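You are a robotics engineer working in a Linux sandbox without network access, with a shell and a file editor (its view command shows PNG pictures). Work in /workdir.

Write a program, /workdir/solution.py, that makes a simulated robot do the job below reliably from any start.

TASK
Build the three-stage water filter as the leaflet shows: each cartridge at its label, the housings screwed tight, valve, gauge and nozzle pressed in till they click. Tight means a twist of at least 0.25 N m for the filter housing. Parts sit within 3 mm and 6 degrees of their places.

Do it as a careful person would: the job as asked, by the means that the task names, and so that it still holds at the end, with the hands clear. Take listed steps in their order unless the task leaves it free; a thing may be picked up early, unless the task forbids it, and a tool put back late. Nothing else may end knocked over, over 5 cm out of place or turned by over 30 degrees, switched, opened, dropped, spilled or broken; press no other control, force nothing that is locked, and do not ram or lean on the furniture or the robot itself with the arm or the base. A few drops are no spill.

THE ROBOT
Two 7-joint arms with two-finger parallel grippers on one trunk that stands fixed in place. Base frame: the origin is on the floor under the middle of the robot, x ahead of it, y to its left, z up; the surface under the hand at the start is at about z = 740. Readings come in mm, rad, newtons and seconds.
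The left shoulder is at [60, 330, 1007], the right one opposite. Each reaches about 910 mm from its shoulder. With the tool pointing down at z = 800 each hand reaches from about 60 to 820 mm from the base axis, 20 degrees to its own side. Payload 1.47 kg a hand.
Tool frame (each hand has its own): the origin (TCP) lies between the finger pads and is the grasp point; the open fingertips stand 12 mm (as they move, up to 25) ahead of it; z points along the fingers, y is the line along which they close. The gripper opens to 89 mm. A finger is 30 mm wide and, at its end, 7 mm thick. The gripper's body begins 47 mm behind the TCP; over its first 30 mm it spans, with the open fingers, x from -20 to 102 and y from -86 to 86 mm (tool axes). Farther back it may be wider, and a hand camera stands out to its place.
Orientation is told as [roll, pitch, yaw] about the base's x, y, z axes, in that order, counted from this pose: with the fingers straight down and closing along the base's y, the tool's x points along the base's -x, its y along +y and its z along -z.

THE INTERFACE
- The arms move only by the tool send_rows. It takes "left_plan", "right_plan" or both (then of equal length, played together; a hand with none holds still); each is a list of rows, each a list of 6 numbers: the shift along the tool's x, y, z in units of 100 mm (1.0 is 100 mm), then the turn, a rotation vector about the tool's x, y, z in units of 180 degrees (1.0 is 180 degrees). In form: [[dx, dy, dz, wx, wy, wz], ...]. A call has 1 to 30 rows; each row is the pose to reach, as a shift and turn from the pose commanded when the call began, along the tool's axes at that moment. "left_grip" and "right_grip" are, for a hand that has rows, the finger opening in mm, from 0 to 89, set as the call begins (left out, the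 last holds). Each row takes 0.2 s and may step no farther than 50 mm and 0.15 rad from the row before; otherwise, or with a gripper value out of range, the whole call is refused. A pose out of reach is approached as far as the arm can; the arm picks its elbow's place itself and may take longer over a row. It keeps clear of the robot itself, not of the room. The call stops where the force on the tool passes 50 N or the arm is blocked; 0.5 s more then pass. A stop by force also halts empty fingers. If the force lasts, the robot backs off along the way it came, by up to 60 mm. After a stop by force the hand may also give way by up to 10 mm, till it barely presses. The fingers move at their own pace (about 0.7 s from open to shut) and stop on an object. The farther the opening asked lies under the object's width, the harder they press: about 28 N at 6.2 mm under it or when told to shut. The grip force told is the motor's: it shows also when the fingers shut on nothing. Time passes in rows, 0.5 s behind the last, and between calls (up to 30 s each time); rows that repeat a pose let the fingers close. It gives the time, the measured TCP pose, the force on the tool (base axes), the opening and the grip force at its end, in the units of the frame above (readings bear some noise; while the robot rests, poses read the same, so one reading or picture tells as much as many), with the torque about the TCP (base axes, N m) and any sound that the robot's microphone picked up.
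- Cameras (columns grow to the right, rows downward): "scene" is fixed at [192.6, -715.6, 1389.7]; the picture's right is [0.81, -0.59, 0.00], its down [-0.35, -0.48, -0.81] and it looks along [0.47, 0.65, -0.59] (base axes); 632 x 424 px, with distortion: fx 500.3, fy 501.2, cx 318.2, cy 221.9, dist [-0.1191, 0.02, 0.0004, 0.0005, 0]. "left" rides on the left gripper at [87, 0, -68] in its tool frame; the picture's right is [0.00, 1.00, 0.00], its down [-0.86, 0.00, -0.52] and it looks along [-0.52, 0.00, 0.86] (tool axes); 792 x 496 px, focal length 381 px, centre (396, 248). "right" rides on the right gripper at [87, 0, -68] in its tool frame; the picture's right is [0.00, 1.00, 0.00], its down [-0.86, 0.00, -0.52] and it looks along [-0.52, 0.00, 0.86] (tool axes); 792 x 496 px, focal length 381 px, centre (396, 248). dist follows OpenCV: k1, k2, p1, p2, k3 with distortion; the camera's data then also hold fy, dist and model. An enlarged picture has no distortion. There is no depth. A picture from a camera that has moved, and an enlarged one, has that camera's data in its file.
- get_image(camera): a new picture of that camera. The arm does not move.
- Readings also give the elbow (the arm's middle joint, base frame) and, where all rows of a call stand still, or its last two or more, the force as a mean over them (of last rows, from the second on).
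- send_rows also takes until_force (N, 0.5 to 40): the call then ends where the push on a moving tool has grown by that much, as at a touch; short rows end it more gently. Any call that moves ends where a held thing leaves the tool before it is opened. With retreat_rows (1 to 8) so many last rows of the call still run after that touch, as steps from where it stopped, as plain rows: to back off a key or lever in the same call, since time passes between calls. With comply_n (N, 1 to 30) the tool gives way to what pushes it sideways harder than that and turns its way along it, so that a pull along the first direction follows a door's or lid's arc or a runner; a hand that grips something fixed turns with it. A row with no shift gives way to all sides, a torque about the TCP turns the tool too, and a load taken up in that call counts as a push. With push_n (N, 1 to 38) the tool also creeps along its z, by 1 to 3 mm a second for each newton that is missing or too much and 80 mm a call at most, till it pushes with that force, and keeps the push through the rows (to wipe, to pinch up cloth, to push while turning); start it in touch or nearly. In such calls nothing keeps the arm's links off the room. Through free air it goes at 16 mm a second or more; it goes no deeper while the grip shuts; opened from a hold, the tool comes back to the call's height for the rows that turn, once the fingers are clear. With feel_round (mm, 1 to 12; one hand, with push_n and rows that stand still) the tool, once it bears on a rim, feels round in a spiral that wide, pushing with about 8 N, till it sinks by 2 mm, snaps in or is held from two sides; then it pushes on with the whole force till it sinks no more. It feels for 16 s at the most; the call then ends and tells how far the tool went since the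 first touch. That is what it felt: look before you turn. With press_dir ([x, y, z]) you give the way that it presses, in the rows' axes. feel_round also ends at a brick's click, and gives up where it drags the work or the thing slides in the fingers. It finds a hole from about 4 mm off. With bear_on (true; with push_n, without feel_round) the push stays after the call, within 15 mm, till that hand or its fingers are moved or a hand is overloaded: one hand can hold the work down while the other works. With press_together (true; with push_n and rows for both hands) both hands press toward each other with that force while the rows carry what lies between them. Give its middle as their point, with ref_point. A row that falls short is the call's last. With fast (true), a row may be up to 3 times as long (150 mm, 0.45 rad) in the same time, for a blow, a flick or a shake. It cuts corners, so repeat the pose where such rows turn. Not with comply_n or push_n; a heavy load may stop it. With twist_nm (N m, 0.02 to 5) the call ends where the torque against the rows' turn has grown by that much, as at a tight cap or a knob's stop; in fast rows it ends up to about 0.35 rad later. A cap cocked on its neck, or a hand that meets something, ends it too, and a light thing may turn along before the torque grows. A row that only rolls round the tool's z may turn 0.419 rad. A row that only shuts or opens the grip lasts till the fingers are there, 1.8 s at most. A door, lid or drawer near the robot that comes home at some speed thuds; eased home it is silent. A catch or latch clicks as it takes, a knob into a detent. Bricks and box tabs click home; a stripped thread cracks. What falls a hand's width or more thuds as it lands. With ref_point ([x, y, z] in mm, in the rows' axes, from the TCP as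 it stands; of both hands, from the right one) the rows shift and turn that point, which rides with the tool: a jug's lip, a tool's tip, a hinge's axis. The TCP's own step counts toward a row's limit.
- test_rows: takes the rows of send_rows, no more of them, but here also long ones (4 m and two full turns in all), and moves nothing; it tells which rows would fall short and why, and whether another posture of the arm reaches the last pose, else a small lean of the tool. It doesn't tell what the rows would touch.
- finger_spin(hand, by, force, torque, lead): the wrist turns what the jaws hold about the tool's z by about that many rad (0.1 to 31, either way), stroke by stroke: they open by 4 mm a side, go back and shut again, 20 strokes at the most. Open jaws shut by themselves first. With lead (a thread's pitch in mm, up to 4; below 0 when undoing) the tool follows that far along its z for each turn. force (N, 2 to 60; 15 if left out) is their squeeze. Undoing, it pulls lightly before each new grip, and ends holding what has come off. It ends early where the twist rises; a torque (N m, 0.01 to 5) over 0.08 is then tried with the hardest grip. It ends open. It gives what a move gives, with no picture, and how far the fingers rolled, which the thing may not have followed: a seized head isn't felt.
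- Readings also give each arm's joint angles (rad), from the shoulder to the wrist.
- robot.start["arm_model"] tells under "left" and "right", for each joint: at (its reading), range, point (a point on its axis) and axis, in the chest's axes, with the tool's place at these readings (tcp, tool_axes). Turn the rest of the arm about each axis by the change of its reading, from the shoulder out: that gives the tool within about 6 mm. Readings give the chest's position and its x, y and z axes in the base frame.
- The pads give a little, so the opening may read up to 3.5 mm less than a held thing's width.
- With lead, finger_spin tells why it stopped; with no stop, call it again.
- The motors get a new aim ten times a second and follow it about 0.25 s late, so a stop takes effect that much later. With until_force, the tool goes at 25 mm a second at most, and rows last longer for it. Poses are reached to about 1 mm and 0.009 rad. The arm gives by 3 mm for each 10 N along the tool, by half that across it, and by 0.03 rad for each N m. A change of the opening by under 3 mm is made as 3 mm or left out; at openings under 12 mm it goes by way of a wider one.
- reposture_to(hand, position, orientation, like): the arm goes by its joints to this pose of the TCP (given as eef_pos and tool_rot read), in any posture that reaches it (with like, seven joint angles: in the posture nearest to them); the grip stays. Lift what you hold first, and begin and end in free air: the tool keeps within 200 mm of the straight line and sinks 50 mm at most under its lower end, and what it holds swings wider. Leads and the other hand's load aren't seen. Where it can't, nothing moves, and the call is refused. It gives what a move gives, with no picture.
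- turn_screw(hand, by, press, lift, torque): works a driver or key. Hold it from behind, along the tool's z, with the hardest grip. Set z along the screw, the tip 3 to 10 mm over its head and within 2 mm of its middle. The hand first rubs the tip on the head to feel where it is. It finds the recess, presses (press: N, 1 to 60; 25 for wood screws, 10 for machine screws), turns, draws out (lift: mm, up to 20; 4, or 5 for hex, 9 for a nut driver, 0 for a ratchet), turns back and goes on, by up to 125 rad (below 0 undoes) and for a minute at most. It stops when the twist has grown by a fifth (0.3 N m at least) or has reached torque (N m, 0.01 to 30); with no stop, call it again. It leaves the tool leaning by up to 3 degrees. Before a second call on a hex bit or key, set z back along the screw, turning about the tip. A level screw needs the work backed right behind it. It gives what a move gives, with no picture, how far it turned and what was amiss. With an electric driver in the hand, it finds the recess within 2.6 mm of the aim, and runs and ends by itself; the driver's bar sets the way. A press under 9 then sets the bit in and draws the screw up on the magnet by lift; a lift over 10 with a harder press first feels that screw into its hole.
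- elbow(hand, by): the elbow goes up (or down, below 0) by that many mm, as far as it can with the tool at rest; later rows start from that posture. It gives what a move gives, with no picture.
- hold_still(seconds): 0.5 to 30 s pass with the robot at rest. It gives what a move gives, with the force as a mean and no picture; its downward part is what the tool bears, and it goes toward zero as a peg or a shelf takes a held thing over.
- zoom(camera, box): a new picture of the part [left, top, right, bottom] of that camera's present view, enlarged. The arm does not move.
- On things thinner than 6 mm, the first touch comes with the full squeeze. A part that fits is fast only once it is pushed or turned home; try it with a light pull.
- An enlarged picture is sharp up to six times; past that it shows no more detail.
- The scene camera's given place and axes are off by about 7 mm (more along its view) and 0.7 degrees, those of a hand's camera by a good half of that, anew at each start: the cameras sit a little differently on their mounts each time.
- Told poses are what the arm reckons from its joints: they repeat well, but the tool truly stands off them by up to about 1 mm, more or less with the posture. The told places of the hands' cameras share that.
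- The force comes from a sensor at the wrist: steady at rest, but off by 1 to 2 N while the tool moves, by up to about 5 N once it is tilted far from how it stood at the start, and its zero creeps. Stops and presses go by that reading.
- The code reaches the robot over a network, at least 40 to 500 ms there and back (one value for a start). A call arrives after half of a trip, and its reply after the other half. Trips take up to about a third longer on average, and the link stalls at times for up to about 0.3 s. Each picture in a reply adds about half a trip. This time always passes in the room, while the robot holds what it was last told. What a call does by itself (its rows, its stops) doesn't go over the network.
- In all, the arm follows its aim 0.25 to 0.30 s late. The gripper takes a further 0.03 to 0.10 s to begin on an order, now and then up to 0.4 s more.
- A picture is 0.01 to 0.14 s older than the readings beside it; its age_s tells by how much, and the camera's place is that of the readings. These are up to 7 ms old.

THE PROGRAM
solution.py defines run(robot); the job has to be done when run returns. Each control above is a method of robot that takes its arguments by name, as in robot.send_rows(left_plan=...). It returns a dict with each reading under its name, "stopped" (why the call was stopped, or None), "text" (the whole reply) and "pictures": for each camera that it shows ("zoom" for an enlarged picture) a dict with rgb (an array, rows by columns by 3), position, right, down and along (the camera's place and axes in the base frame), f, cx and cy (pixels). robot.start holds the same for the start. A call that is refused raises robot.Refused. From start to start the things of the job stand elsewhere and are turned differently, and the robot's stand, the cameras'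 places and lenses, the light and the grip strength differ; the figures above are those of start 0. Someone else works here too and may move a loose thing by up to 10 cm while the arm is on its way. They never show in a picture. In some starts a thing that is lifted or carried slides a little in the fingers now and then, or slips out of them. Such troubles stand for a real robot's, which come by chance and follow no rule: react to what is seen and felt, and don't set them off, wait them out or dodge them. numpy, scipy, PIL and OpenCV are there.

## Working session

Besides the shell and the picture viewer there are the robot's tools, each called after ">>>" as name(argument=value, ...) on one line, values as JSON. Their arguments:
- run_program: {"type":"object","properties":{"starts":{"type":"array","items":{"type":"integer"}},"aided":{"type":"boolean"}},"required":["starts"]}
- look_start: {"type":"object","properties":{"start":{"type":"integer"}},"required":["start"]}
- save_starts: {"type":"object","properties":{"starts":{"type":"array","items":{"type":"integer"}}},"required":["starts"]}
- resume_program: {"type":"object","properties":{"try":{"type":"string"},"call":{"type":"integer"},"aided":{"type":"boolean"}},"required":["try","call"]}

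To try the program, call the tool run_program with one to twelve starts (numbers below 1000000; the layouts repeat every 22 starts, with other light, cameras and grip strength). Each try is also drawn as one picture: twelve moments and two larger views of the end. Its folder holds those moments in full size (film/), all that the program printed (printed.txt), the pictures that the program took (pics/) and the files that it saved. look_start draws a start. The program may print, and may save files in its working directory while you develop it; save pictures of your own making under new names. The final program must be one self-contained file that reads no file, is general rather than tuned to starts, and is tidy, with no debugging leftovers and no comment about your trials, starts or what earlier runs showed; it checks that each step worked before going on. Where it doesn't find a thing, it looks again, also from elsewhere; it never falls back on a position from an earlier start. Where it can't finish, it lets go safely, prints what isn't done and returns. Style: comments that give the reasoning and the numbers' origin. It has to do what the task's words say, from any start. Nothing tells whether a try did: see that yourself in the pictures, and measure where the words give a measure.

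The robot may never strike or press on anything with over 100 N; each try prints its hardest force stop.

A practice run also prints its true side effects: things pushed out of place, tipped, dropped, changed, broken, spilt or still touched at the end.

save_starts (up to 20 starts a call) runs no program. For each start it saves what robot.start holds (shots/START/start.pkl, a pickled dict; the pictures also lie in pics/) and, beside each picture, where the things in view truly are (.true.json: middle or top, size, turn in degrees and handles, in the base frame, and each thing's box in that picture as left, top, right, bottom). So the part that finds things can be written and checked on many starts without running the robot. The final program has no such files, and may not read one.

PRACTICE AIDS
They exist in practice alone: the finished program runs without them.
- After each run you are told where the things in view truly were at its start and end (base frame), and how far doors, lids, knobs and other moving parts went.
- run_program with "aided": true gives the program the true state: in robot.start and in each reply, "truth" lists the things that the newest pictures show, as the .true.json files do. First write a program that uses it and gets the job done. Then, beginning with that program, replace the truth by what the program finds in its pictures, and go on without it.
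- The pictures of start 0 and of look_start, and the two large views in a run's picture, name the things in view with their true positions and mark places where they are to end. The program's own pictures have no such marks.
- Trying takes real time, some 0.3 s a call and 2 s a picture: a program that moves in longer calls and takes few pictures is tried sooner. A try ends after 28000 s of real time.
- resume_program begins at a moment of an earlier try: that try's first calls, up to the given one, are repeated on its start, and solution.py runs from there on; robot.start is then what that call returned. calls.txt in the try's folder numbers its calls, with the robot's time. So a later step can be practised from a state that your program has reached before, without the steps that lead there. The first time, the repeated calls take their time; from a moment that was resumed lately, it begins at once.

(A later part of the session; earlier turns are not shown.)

View /workdir/v/a.png

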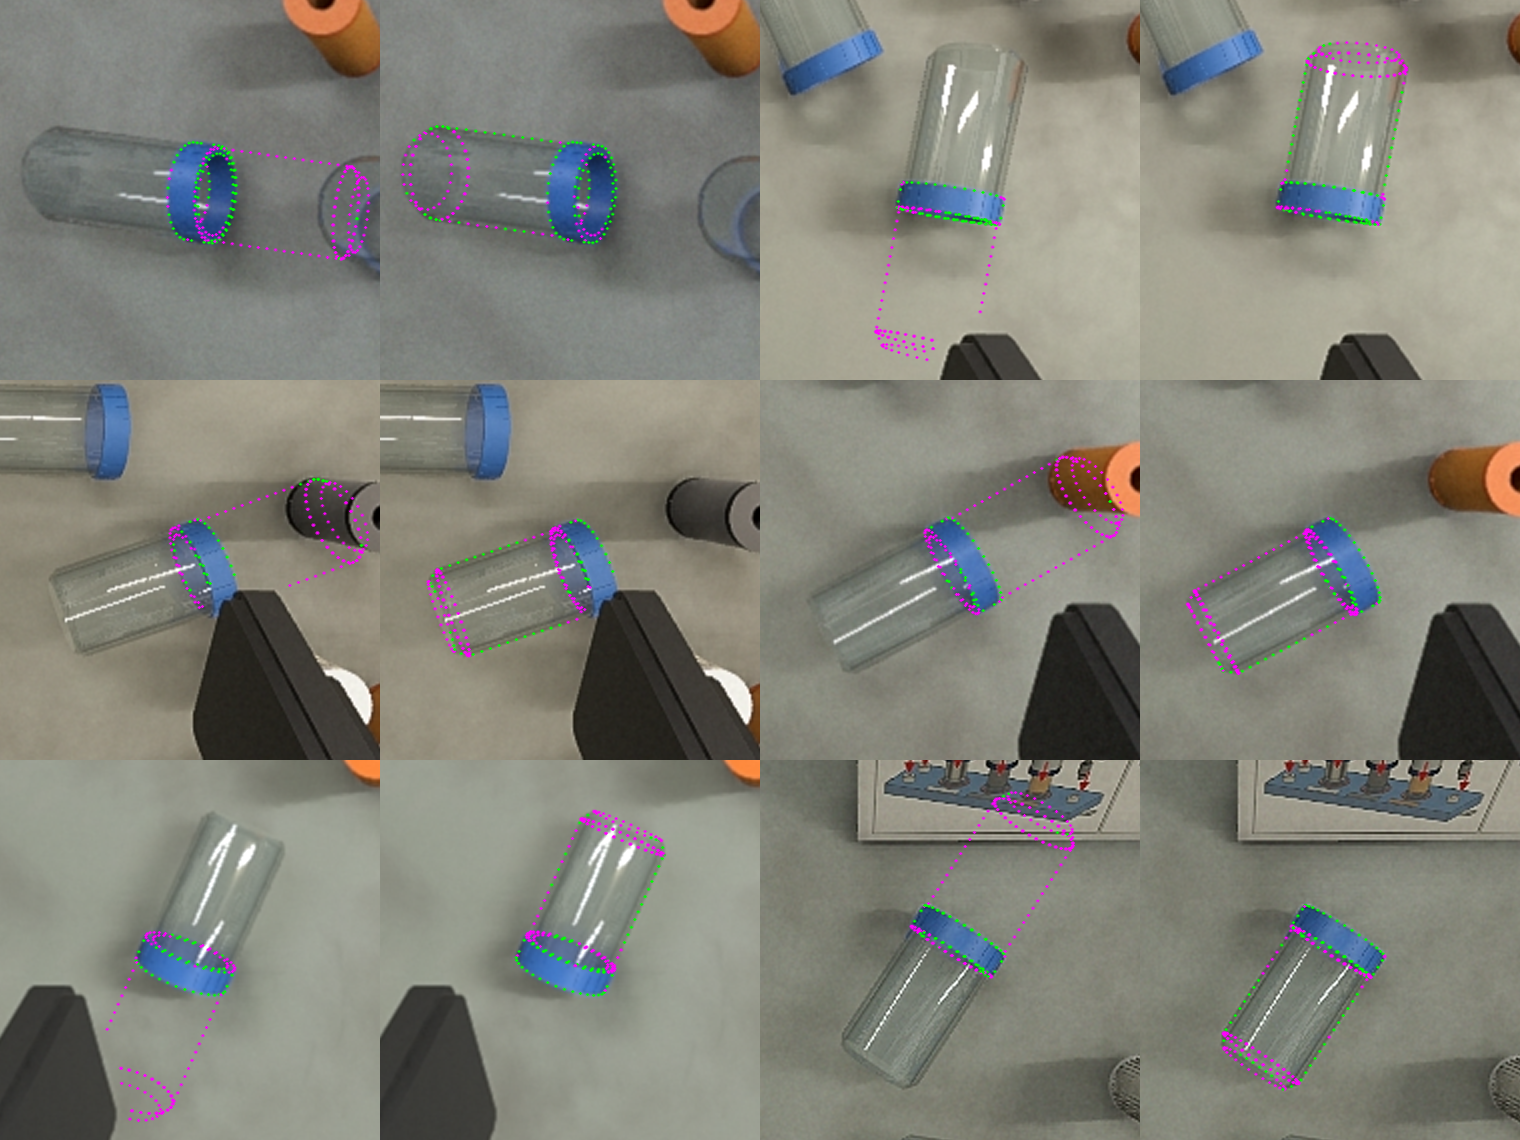

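```bash
cd /workdir && ls -la . src dev data | head -120
```

```text
.:
total 64
drwxr-xr-x 10 agent agent  4096 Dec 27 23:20 .
drwxr-xr-x 22 root  root   4096 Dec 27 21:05 ..
drwxr-xr-x  2 agent agent  4096 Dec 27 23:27 data
drwxr-xr-x  2 agent agent  4096 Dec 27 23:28 dev
drwxr-xr-x  2 agent agent  4096 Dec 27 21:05 pics
drwxr-xr-x 56 agent agent  4096 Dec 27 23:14 runs
drwxr-xr-x 24 agent agent  4096 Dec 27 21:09 shots
-rw-r--r--  1 agent agent 17704 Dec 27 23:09 solution.py
drwxr-xr-x  2 agent agent  4096 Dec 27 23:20 src
drwxr-xr-x  3 agent agent  4096 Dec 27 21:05 start0
drwxr-xr-x  2 agent agent  4096 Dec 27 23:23 v

data:
total 350096
drwxr-xr-x  2 agent agent     4096 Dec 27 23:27 .
drwxr-xr-x 10 agent agent     4096 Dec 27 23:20 ..
-rw-r--r--  1 agent agent 16556656 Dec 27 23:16 s0.pkl
-rw-r--r--  1 agent agent 16556804 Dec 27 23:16 s1.pkl
-rw-r--r--  1 agent agent 16556659 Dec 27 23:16 s10.pkl
-rw-r--r--  1 agent agent 16556510 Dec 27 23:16 s11.pkl
-rw-r--r--  1 agent agent 16556645 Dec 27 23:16 s12.pkl
-rw-r--r--  1 agent agent 16556636 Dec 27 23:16 s13.pkl
-rw-r--r--  1 agent agent 17738762 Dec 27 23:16 s14.pkl
-rw-r--r--  1 agent agent 16556650 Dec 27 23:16 s15.pkl
-rw-r--r--  1 agent agent 16556509 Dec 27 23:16 s16.pkl
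-rw-r--r--  1 agent agent 16556789 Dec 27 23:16 s17.pkl
-rw-r--r--  1 agent agent 16556652 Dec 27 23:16 s18.pkl
-rw-r--r--  1 agent agent 16556672 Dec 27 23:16 s19.pkl
-rw-r--r--  1 agent agent 15374111 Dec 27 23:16 s2.pkl
-rw-r--r--  1 agent agent 16556514 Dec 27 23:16 s20.pkl
-rw-r--r--  1 agent agent 16556654 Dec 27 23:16 s21.pkl
-rw-r--r--  1 agent agent 16556791 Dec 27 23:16 s3.pkl
-rw-r--r--  1 agent agent 15374409 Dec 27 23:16 s4.pkl
-rw-r--r--  1 agent agent 16556661 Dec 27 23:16 s5.pkl
-rw-r--r--  1 agent agent 16556622 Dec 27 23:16 s6.pkl
-rw-r--r--  1 agent agent 14192021 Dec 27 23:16 s7.pkl
-rw-r--r--  1 agent agent 14192412 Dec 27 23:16 s8.pkl
-rw-r--r--  1 agent agent 16556657 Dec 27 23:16 s9.pkl
-rw-r--r--  1 agent agent     4087 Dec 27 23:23 w0.pkl
-rw-r--r--  1 agent agent     4071 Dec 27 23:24 w1.pkl
-rw-r--r--  1 agent agent     4087 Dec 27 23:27 w10.pkl
-rw-r--r--  1 agent agent     4079 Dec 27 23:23 w11.pkl
-rw-r--r--  1 agent agent     4079 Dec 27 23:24 w12.pkl
-rw-r--r--  1 agent agent     4063 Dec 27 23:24 w13.pkl
-rw-r--r--  1 agent agent     4087 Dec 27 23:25 w14.pkl
-rw-r--r--  1 agent agent     4071 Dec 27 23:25 w15.pkl
-rw-r--r--  1 agent agent     4079 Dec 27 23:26 w16.pkl
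-rw-r--r--  1 agent agent     4095 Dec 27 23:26 w17.pkl
-rw-r--r--  1 agent agent     4071 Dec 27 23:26 w18.pkl
-rw-r--r--  1 agent agent     4071 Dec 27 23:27 w19.pkl
-rw-r--r--  1 agent agent     4087 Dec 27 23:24 w2.pkl
-rw-r--r--  1 agent agent     4087 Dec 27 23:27 w20.pkl
-rw-r--r--  1 agent agent     4087 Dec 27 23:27 w21.pkl
-rw-r--r--  1 agent agent     4079 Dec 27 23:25 w3.pkl
-rw-r--r--  1 agent agent     4079 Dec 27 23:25 w4.pkl
-rw-r--r--  1 agent agent     4055 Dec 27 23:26 w5.pkl
-rw-r--r--  1 agent agent     4071 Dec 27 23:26 w6.pkl
-rw-r--r--  1 agent agent     4087 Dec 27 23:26 w7.pkl
-rw-r--r--  1 agent agent     4063 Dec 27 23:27 w8.pkl
-rw-r--r--  1 agent agent     4087 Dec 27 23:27 w9.pkl

dev:
total 96
drwxr-xr-x  2 agent agent 4096 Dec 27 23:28 .
drwxr-xr-x 10 agent agent 4096 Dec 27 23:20 ..
-rw-r--r--  1 agent agent 4723 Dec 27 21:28 ba.py
-rw-r--r--  1 agent agent 3061 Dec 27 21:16 e1.py
-rw-r--r--  1 agent agent 2688 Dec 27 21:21 e2.py
-rw-r--r--  1 agent agent 2846 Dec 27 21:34 e3.py
-rw-r--r--  1 agent agent 1986 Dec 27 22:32 e4.py
-rw-r--r--  1 agent agent 1473 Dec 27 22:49 e5.py
-rw-r--r--  1 agent agent  989 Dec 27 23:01 e6.py
-rw-r--r--  1 agent agent 1922 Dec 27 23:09 e7.py
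-rw-r--r--  1 agent agent 1646 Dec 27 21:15 kin0.py
-rw-r--r--  1 agent agent 1668 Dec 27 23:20 lib.py
-rw-r--r--  1 agent agent 1178 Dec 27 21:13 lib0.py
-rw-r--r--  1 agent agent  907 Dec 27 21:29 p0.pkl
-rw-r--r--  1 agent agent 1027 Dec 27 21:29 p1.pkl
-rw-r--r--  1 agent agent 2250 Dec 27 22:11 ringlib.py
-rw-r--r--  1 agent agent  554 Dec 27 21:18 sheet.py
-rw-r--r--  1 agent agent  454 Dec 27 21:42 show.py
-rw-r--r--  1 agent agent 1318 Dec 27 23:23 t1.py
-rw-r--r--  1 agent agent  414 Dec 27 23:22 t2.py
-rw-r--r--  1 agent agent  680 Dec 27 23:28 t3.py
-rw-r--r--  1 agent agent  841 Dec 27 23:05 tab.py
-rw-r--r--  1 agent agent 2701 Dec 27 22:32 xlib.py

src:
total 60
drwxr-xr-x  2 agent agent  4096 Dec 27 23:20 .
drwxr-xr-x 10 agent agent  4096 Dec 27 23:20 ..
-rw-r--r--  1 agent agent  8518 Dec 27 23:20 p1_geom.py
-rw-r--r--  1 agent agent  9268 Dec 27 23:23 p2_models.py
-rw-r--r--  1 agent agent  4760 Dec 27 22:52 p3_kin.py
-rw-r--r--  1 agent agent 16951 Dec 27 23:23 p4_vision.py
```

```bash
cd /workdir && cat src/p1_geom.py src/p2_models.py
```

```text
import functools
import itertools
import math

import cv2
import numpy as np
from scipy.ndimage import grey_dilation
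from scipy.spatial.transform import Rotation

# ---------------------------------------------------------------------------
# Poses. A pose is a 4 x 4 matrix; lengths are in mm, angles in rad.
# ---------------------------------------------------------------------------

UP = np.array([0.0, 0.0, 1.0])
rad = math.radians


def pose(rotation=None, position=(0, 0, 0)):
    result = np.eye(4)
    if rotation is not None:
        result[:3, :3] = rotation
    result[:3, 3] = position
    return result


def shift(x=0.0, y=0.0, z=0.0):
    return pose(None, (x, y, z))


def turn(x=0.0, y=0.0, z=0.0):
    """The pose that turns by the rotation vector (x, y, z)."""
    return pose(Rotation.from_rotvec((x, y, z)).as_matrix())


def inverse(p):
    return pose(p[:3, :3].T, -p[:3, :3].T @ p[:3, 3])


def apply(p, points):
    return np.asarray(points) @ p[:3, :3].T + p[:3, 3]


def unit(v):
    return v / np.maximum(np.linalg.norm(v, axis=-1, keepdims=True), 1e-9)


def rotation_vector(p):
    return Rotation.from_matrix(p[:3, :3]).as_rotvec()


def wrap(angle):
    return (angle + math.pi) % (2 * math.pi) - math.pi


def yaw_of(p):
    return math.atan2(p[1, 0], p[0, 0])


def tilt_of(p):
    """How far the z axis of a pose leans from the vertical."""
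    return math.acos(np.clip(p[2, 2], -1, 1))


def along(origin, z_axis):
    """Some pose whose z axis is the given one."""
    z = unit(np.asarray(z_axis, float))
    x = unit(np.cross((0, 1, 0) if abs(z[1]) < 0.9 else (1, 0, 0), z))
    return pose(np.column_stack([x, np.cross(z, x), z]), origin)


# ---------------------------------------------------------------------------
# Solids. Each can tell its edges as seen from a point, which lines of sight it
# blocks, and how far points are from it. The same models thus serve for finding
# things in pictures and for keeping the arms off them.
# ---------------------------------------------------------------------------

NO_EDGE = np.zeros((0, 3)), np.zeros((0, 3))
SKIN = 0.2  # solids shrink by this for sight tests, or they would hide their own edges


def slab(start, direction, low, high):
    """The stretch of start + t * direction that lies between low and high."""
    direction = np.where(np.abs(direction) < 1e-9, 1e-9, direction)
    a, b = (low - start) / direction, (high - start) / direction
    return np.minimum(a, b), np.maximum(a, b)


def line_points(a, b, step):
    count = max(1, int(np.linalg.norm(b - a) / step))
    share = (np.arange(count)[:, None] + 0.5) / count
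    return a + share * (b - a), np.tile(unit(b - a), (count, 1))


class Rod:
    """A cylinder or cone from a to b, maybe with a bore. A piece of a bent pipe shows no rims."""

    def __init__(self, a, b, radius, end_radius=None, bore=0.0, colour=None, clear=False, bent=False):
        a, b = (np.array((0, 0, e) if np.isscalar(e) else e, float) for e in (a, b))
        self.frame = along(a, b - a)
        self.back = inverse(self.frame)
        self.length = np.linalg.norm(b - a)
        self.radii = (radius, radius if end_radius is None else end_radius)
        self.bore, self.colour, self.clear, self.bent = bore, colour, clear, bent
        self.middle = (a + b) / 2

    def edges(self, eye, step):
        eye = apply(self.back, eye)
        pieces = [NO_EDGE]
        for z, outer in () if self.bent else zip((0, self.length), self.radii):
            for r in (outer, self.bore) if self.bore else (outer,):
                angles = np.linspace(0, 2 * math.pi, max(8, int(2 * math.pi * r / step)), False)
                c, s = np.cos(angles), np.sin(angles)
                pieces.append((np.column_stack([r * c, r * s, z + 0 * c]),
                               np.column_stack([-s, c, 0 * c])))
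        # The two flanks lie where the lines of sight just touch the mantle.
        r0, r1 = self.radii
        touch = (r0 + (r1 - r0) * eye[2] / self.length) / max(math.hypot(*eye[:2]), 1e-6)
        if abs(touch) < 1:
            for side in (-1, 1):
                angle = math.atan2(eye[1], eye[0]) + side * math.acos(touch)
                out = np.array([math.cos(angle), math.sin(angle), 0])
                pieces.append(line_points(r0 * out, r1 * out + self.length * UP, step))
        points, tangents = (np.vstack(p) for p in zip(*pieces))
        return apply(self.frame, points), tangents @ self.frame[:3, :3].T

    def skin(self, step):
        """Points spread over the mantle and both ends."""
        outer = max(self.radii)
        rings = [(np.interp(z, (0, self.length), self.radii), z) for z in spread(0, self.length, step)]
        rings += [(r, z) for r in spread(self.bore, outer, step) for z in (0, self.length)]
        return apply(self.frame, [(r * math.cos(a), r * math.sin(a), z) for r, z in rings
                                  for a in spread(0, 2 * math.pi, step / r)])

    def hides(self, points, eye):
        start = apply(self.back, points)
        ray = apply(self.back, eye) - start
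        a = np.maximum((ray[:, :2] ** 2).sum(1), 1e-9)
        nearest = -(start[:, :2] * ray[:, :2]).sum(1) / a
        miss = (start[:, :2] ** 2).sum(1) - a * nearest ** 2

        def within(radius):
            half = np.sqrt(np.maximum(radius ** 2 - miss, 0) / a)
            return nearest - half, nearest + half

        enter, leave = slab(start[:, 2], ray[:, 2], SKIN, self.length - SKIN)
        first, last = within(min(self.radii) - SKIN)
        enter, leave = np.maximum(np.maximum(enter, first), 0), np.minimum(np.minimum(leave, last), 1)
        hidden = enter < leave
        if self.bore:
            first, last = within(self.bore + SKIN)
            hidden &= (enter < first) | (leave > last)
        return hidden

    def distance(self, points):
        local = apply(self.back, points)
        radial = np.hypot(local[..., 0], local[..., 1]) - max(self.radii)
        axial = np.abs(local[..., 2] - self.length / 2) - self.length / 2
        return (np.hypot(np.maximum(radial, 0), np.maximum(axial, 0))
                + np.minimum(np.maximum(radial, axial), 0))


class Block:
    """A box between two corners, given in the axes of `frame`."""

    def __init__(self, low, high, colour=None, frame=np.eye(4)):
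        low, high = np.array(low, float), np.array(high, float)
        self.frame = frame @ shift(*(low + high) / 2)
        self.back = inverse(self.frame)
        self.half = np.abs(high - low) / 2
        self.colour, self.clear = colour, False
        self.middle = self.frame[:3, 3]

    def edges(self, eye, step):
        pieces = []
        for axis, sign_a, sign_b in itertools.product(range(3), (-1, 1), (-1, 1)):
            if self.half[axis] > 1:
                pieces.append(line_points(*(np.roll((end, sign_a, sign_b), axis) * self.half
                                            for end in (-1, 1)), step))
        points, tangents = (np.vstack(p) for p in zip(*pieces))
        return apply(self.frame, points), tangents @ self.frame[:3, :3].T

    def skin(self, step):
        points = []
        for axis in range(3):
            lines = [(-h, h) if i == axis else spread(-h, h, step) for i, h in enumerate(self.half)]
            points += itertools.product(*lines)
        return apply(self.frame, points)

    def hides(self, points, eye):
        start = apply(self.back, points)
        enter, leave = slab(start, apply(self.back, eye) - start, SKIN - self.half, self.half - SKIN)
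        return (np.maximum(enter.max(1), 0) < np.minimum(leave.min(1), 1)) & (self.half.min() > SKIN)

    def distance(self, points):
        excess = np.abs(apply(self.back, points)) - self.half
        return np.linalg.norm(np.maximum(excess, 0), axis=-1) + np.minimum(excess.max(-1), 0)


def spread(low, high, step):
    """The middles of equal cells, about `step` wide, between low and high."""
    count = max(1, round((high - low) / step))
    return low + (np.arange(count) + 0.5) * (high - low) / count


def hidden_by(solids, points, eye):
    hidden = np.zeros(len(points), bool)
    for solid in solids:
        if not solid.clear:
            hidden |= solid.hides(points, eye)
    return hidden


def visible_edges(solids, eye, step):
    """Points on the edges that are seen from `eye`, and their directions."""
    points, tangents = (np.vstack(p) for p in zip(*(s.edges(eye, step) for s in solids)))
    seen = ~hidden_by(solids, points, eye)
    return points[seen], tangents[seen]


# ---------------------------------------------------------------------------
# The things of the job, with sizes measured in calibrated pictures. A part's z
# axis points up once it is fitted, and its origin is then its lowest point.
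# ---------------------------------------------------------------------------

TABLE = 740.0


class Kind:
    """The shape of a thing, and the ways in which it can rest on a level top.

    `telling` are the colours by which it is looked for. A rest is a pose on the plane
    z = 0 and the turn about the vertical after which it looks the same (0: any turn).
    `holds` are the heights on its axis at which it may be gripped, the best first.
    """

    def __init__(self, name, solids, telling, rests, holds=(), drawings=None):
        self.name, self.solids, self.telling, self.rests, self.holds = name, solids, telling, rests, holds
        self.drawings = drawings
        extent = np.vstack([s.skin(3) for s in solids])
        self.low, self.high = extent.min(0), extent.max(0)
        self.middle = (self.low + self.high) / 2
        self.radius = np.linalg.norm(extent - self.middle, axis=1).max() + 2
        skins = [s.skin(np.clip(self.radius / 12, 2.5, 10)) for s in solids]
        self.skin = np.vstack(skins)
        self.colours = np.concatenate([[s.colour or ""] * len(p) for s, p in zip(solids, skins)])

    def marks(self, where):
        """Where each telling colour shows. Only faces that look upward count, as the others lie
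        in shade; "busy" stands for sharp contrasts, which show all over a small thing."""
        if self.drawings is not None:
            return {"blue": apply(where, self.drawings)}
        above, below = (np.min([s.distance(self.skin + lift * where[2, :3]) for s in self.solids if not s.clear], 0)
                        for lift in (1.5, -1.5))
        lit = (above > 0.7) & (below < -0.7)
        marks = {colour: self.skin if colour == "busy" else self.skin[lit & (self.colours == colour)]
                 for colour in self.telling}
        return {colour: apply(where, points) for colour, points in marks.items() if len(points) > 5}


class Thing:
    """One thing of some kind, where it is believed to be."""

    def __init__(self, kind, where):
        self.kind, self.pose = kind, where
        self.fitted = False

    @property
    def middle(self):
        return apply(self.pose, self.kind.middle)

    @property
    def skin(self):
        return apply(self.pose, self.kind.skin)

    def hides(self, points, eye):
        rays = unit(points - eye)
        if not (np.linalg.norm(np.cross(rays, self.middle - eye), axis=1) < self.kind.radius).any():
            return np.zeros(len(points), bool)
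        back = inverse(self.pose)
        return hidden_by(self.kind.solids, apply(back, points), apply(back, eye))

    def distance(self, points):
        local = apply(inverse(self.pose), points)
        return np.min([s.distance(local) for s in self.kind.solids], axis=0)


def standing(period=0.0, height=0.0):
    return shift(z=height), period


def lying(radius, centre, roll=0.0, period=2 * math.pi):
    """On its side; at roll 0 the thing's x axis points down."""
    return shift(z=radius) @ turn(y=math.pi / 2) @ turn(z=roll) @ shift(z=-centre), period


def peg(x, y, low, high, radius, **options):
    return Rod((x, y, low), (x, y, high), radius, **options)


# The manifold's x axis runs from IN to OUT, and its labels lie toward -y.
DECK, BOSS_TOP, PORT_TOP = 30.0, 44.0, 46.0
BOSSES = (-88.0, 0.0, 88.0)
VALVE_PORT, GAUGE_PORT, NOZZLE_PORT = (-168.0, -28.0), (-168.0, 32.0), (168.0, 0.0)
LABELS = [Block((x - 33, -54, DECK), (x + 33, -36, DECK)) for x in BOSSES]
MANIFOLD = Kind(
    "manifold",
    [Block((-198, -59, 0), (198, 59, DECK), "blue"), *LABELS,
     *(peg(x, 0, DECK, BOSS_TOP, 21.7, bore=6.8, colour="blue") for x in BOSSES),
     *(peg(x, y, DECK, PORT_TOP, 11, bore=bore, colour="white")
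       for (x, y), bore in ((VALVE_PORT, 5.2), (GAUGE_PORT, 4.2), (NOZZLE_PORT, 6.2))),
     *(Block((end * 198, -14, 0), (end * 222, 14, 3)) for end in (-1, 1))],
    ("blue", "white"), [standing(2 * math.pi)])

# The leaflet leans back by 30 degrees over its foot plate. It is told by its six blue drawings.
BOARD = shift(y=-93, z=4) @ turn(x=rad(60))
DRAWINGS = [(-131, 42), (0, 59), (134, 64), (-127, 199), (0, 170), (140, 170)]
LEAFLET = Kind(
    "leaflet", [Block((-210, 0, -3), (210, 300, 0), frame=BOARD), Block((-210, -93, 0), (210, 96, 4))],
    ("blue",), [standing(2 * math.pi)],
    drawings=apply(BOARD, [(x + dx, y, 0) for x, y in DRAWINGS for dx in (-35, 0, 35)]))

# The holder and the two blocks lie along their z axes, so that they are gripped like rods.
POSTS, POST_TOP, PEG_TOP, PEG_RADIUS = (-90.0, 0.0, 90.0), 18.0, 21.0, 21.0
HOLDER = Kind(
    "seal holder",
    [Block((-125, -30, 0), (125, 30, 6), "wood"),
     *(peg(x, 0, 6, POST_TOP, 25.5, colour="wood") for x in POSTS),
     *(peg(x, 0, POST_TOP, PEG_TOP, PEG_RADIUS, colour="wood") for x in POSTS)],
    ("wood",), [standing(math.pi)])
TUBE_BLOCK = Kind(
    "tube block", [Block((-15, -24, -74), (15, 24, 74), "wood")],
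    ("wood",), [lying(15, 0, period=math.pi)], holds=(0, -25, 25, -55, 55))
FITTING_BLOCK = Kind(
    "fitting block", [Block((-11, -24, -89), (11, 24, 89), "wood")],
    ("wood",), [lying(11, 0, period=math.pi)], holds=(0, -30, 30, -55, 55, -75, 75))

RING_BORE, RING_RADIUS, RING_HEIGHT = 23.1, 28.0, 4.0
RING = Kind("seal ring", [Rod(0, RING_HEIGHT, RING_RADIUS, bore=RING_BORE, colour="red")],
            ("red",), [standing(height=POST_TOP), standing(), standing(height=DECK)])
TUBE = Kind("core tube", [Rod(0, 88, 6.5, bore=5, colour="dark")],
            ("busy",), [standing(height=6), lying(6.5, 44, period=math.pi)], holds=(78, 64, 44))
CARTRIDGES = {
    colour: Kind(name, [Rod(0, 72, 19, bore=7.3, colour=colour)],
                 (colour, "busy") if colour == "dark" else (colour,), [standing(), lying(19, 36, period=math.pi)], holds=(58, 46, 34))
    for colour, name in (("white", "sediment cartridge"), ("dark", "carbon cartridge"),
                         ("orange", "resin cartridge"))}
HOUSING = Kind(
    "filter housing",
    [Rod(0, 14, 27, bore=22.7, colour="blue"), Rod(14, 87, 25.7, clear=True), Rod(87, 94, 25.7, 21, clear=True)],
    ("blue",), [lying(27, 47), standing(), (shift(z=94) @ turn(x=math.pi), 0.0)], holds=(62, 48, 74, 34))

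# The fittings' stems go 14 mm into a port or into the block, whose holes end 8 mm over the table.
STEM, IN_BLOCK = 14.0, 8.0
VALVE = Kind(
    "inlet valve",
    [Rod(0, STEM, 5, colour="white"), Rod(STEM, 54, 9.5, colour="white"), Rod(54, 64, 6),
     Rod((9, 0, 34), (12.7, 0, 34), 5), Block((12.7, -3.5, 21), (16.9, 3.5, 47), "red")],
    ("white", "red"),
    [*(lying(9.5, 34, rad(roll)) for roll in (72, -72, 130, -130, 180)), standing(2 * math.pi, IN_BLOCK)],
    holds=(38, 46, 30, 20))
GAUGE = Kind(
    "pressure gauge",
    [Rod(0, STEM, 3.9), Rod(STEM, 26, 7), Rod(26, 43, 19, colour="dark"), Rod(43, 44, 17.3, colour="white")],
    ("dark", "white", "busy"),
    [standing(), standing(height=IN_BLOCK), lying(19, 35), (shift(z=44) @ turn(x=math.pi), 0.0)],
    holds=(42, 36))
SPOUT = [(0, 0, 48), (0, 0, 68), (3.3, 0, 74), (10, 0, 77), (19, 0, 77), (24.5, 0, 74.5), (26, 0, 70), (26, 0, 64.5)]
NOZZLE = Kind(
    "outlet nozzle",
    [Rod(0, STEM, 6), Rod(STEM, 48, 9.5),
     *(Rod(a, b, 4, bent=True) for a, b in zip(SPOUT, SPOUT[1:]))],
    ("busy",),
    [lying(9.5, 34, rad(78)), lying(9.5, 34, rad(-78)), standing(2 * math.pi, IN_BLOCK)],
    holds=(33, 40, 26, 18))


# ---------------------------------------------------------------------------
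# The hand, in the tool frame. Each finger rides on a 55 mm parallel link, so its
# tip moves ahead as it closes.
# ---------------------------------------------------------------------------

WIDEST = 89.0
PAD = 15.0  # half the width of a finger
CAMERA = shift(86.5, 0, -67.7) @ turn(y=-rad(31.2))  # z is its line of sight


def link_angle(opening):
    return math.asin((35.5 - (WIDEST - opening) / 2) / 55)


def fingertip(opening):
    """How far the fingertips stand ahead of the TCP."""
    return 55 * math.cos(link_angle(opening)) - 30


@functools.lru_cache(None)
def fingers(opening):
    tip, swing = fingertip(opening), link_angle(WIDEST) - link_angle(opening)
    elbow = np.array([35, -91]) + np.array([46, 17]) * math.cos(swing) + np.array([-17, 46]) * math.sin(swing)
    solids = []
    for side in (-1, 1):
        pad, joint = side * opening / 2, (0, side * elbow[0], elbow[1])
        knuckle, link = (pad + side * 11, tip - 46), (0, pad + side * 26, tip - 61)
        solids += [Block((-PAD - 1, pad, tip - 44), (PAD + 1, pad + side * 7, tip)),
                   Block((-12, pad + side * 7, tip - 40), (12, pad + side * 13, tip - 11)),
                   Rod((-14, *knuckle), (14, *knuckle), 8), Rod((0, *knuckle), link, 9),
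                   Rod(link, joint, 7), Rod(joint, (0, side * 35, -91), 7)]
    return solids


PALM = [Block((-25, -52, -95), (25, 52, -48)), Block((-36, -50, -150), (36, 50, -95)),
        Block((-58, -15, -125), (-33, 15, -86)), Rod(-270, -150, 42),
        Rod((35, 0, -128), (85, 0, -95), 8), Block((-14, -14, -26), (14, 14, 0), frame=CAMERA)]
```

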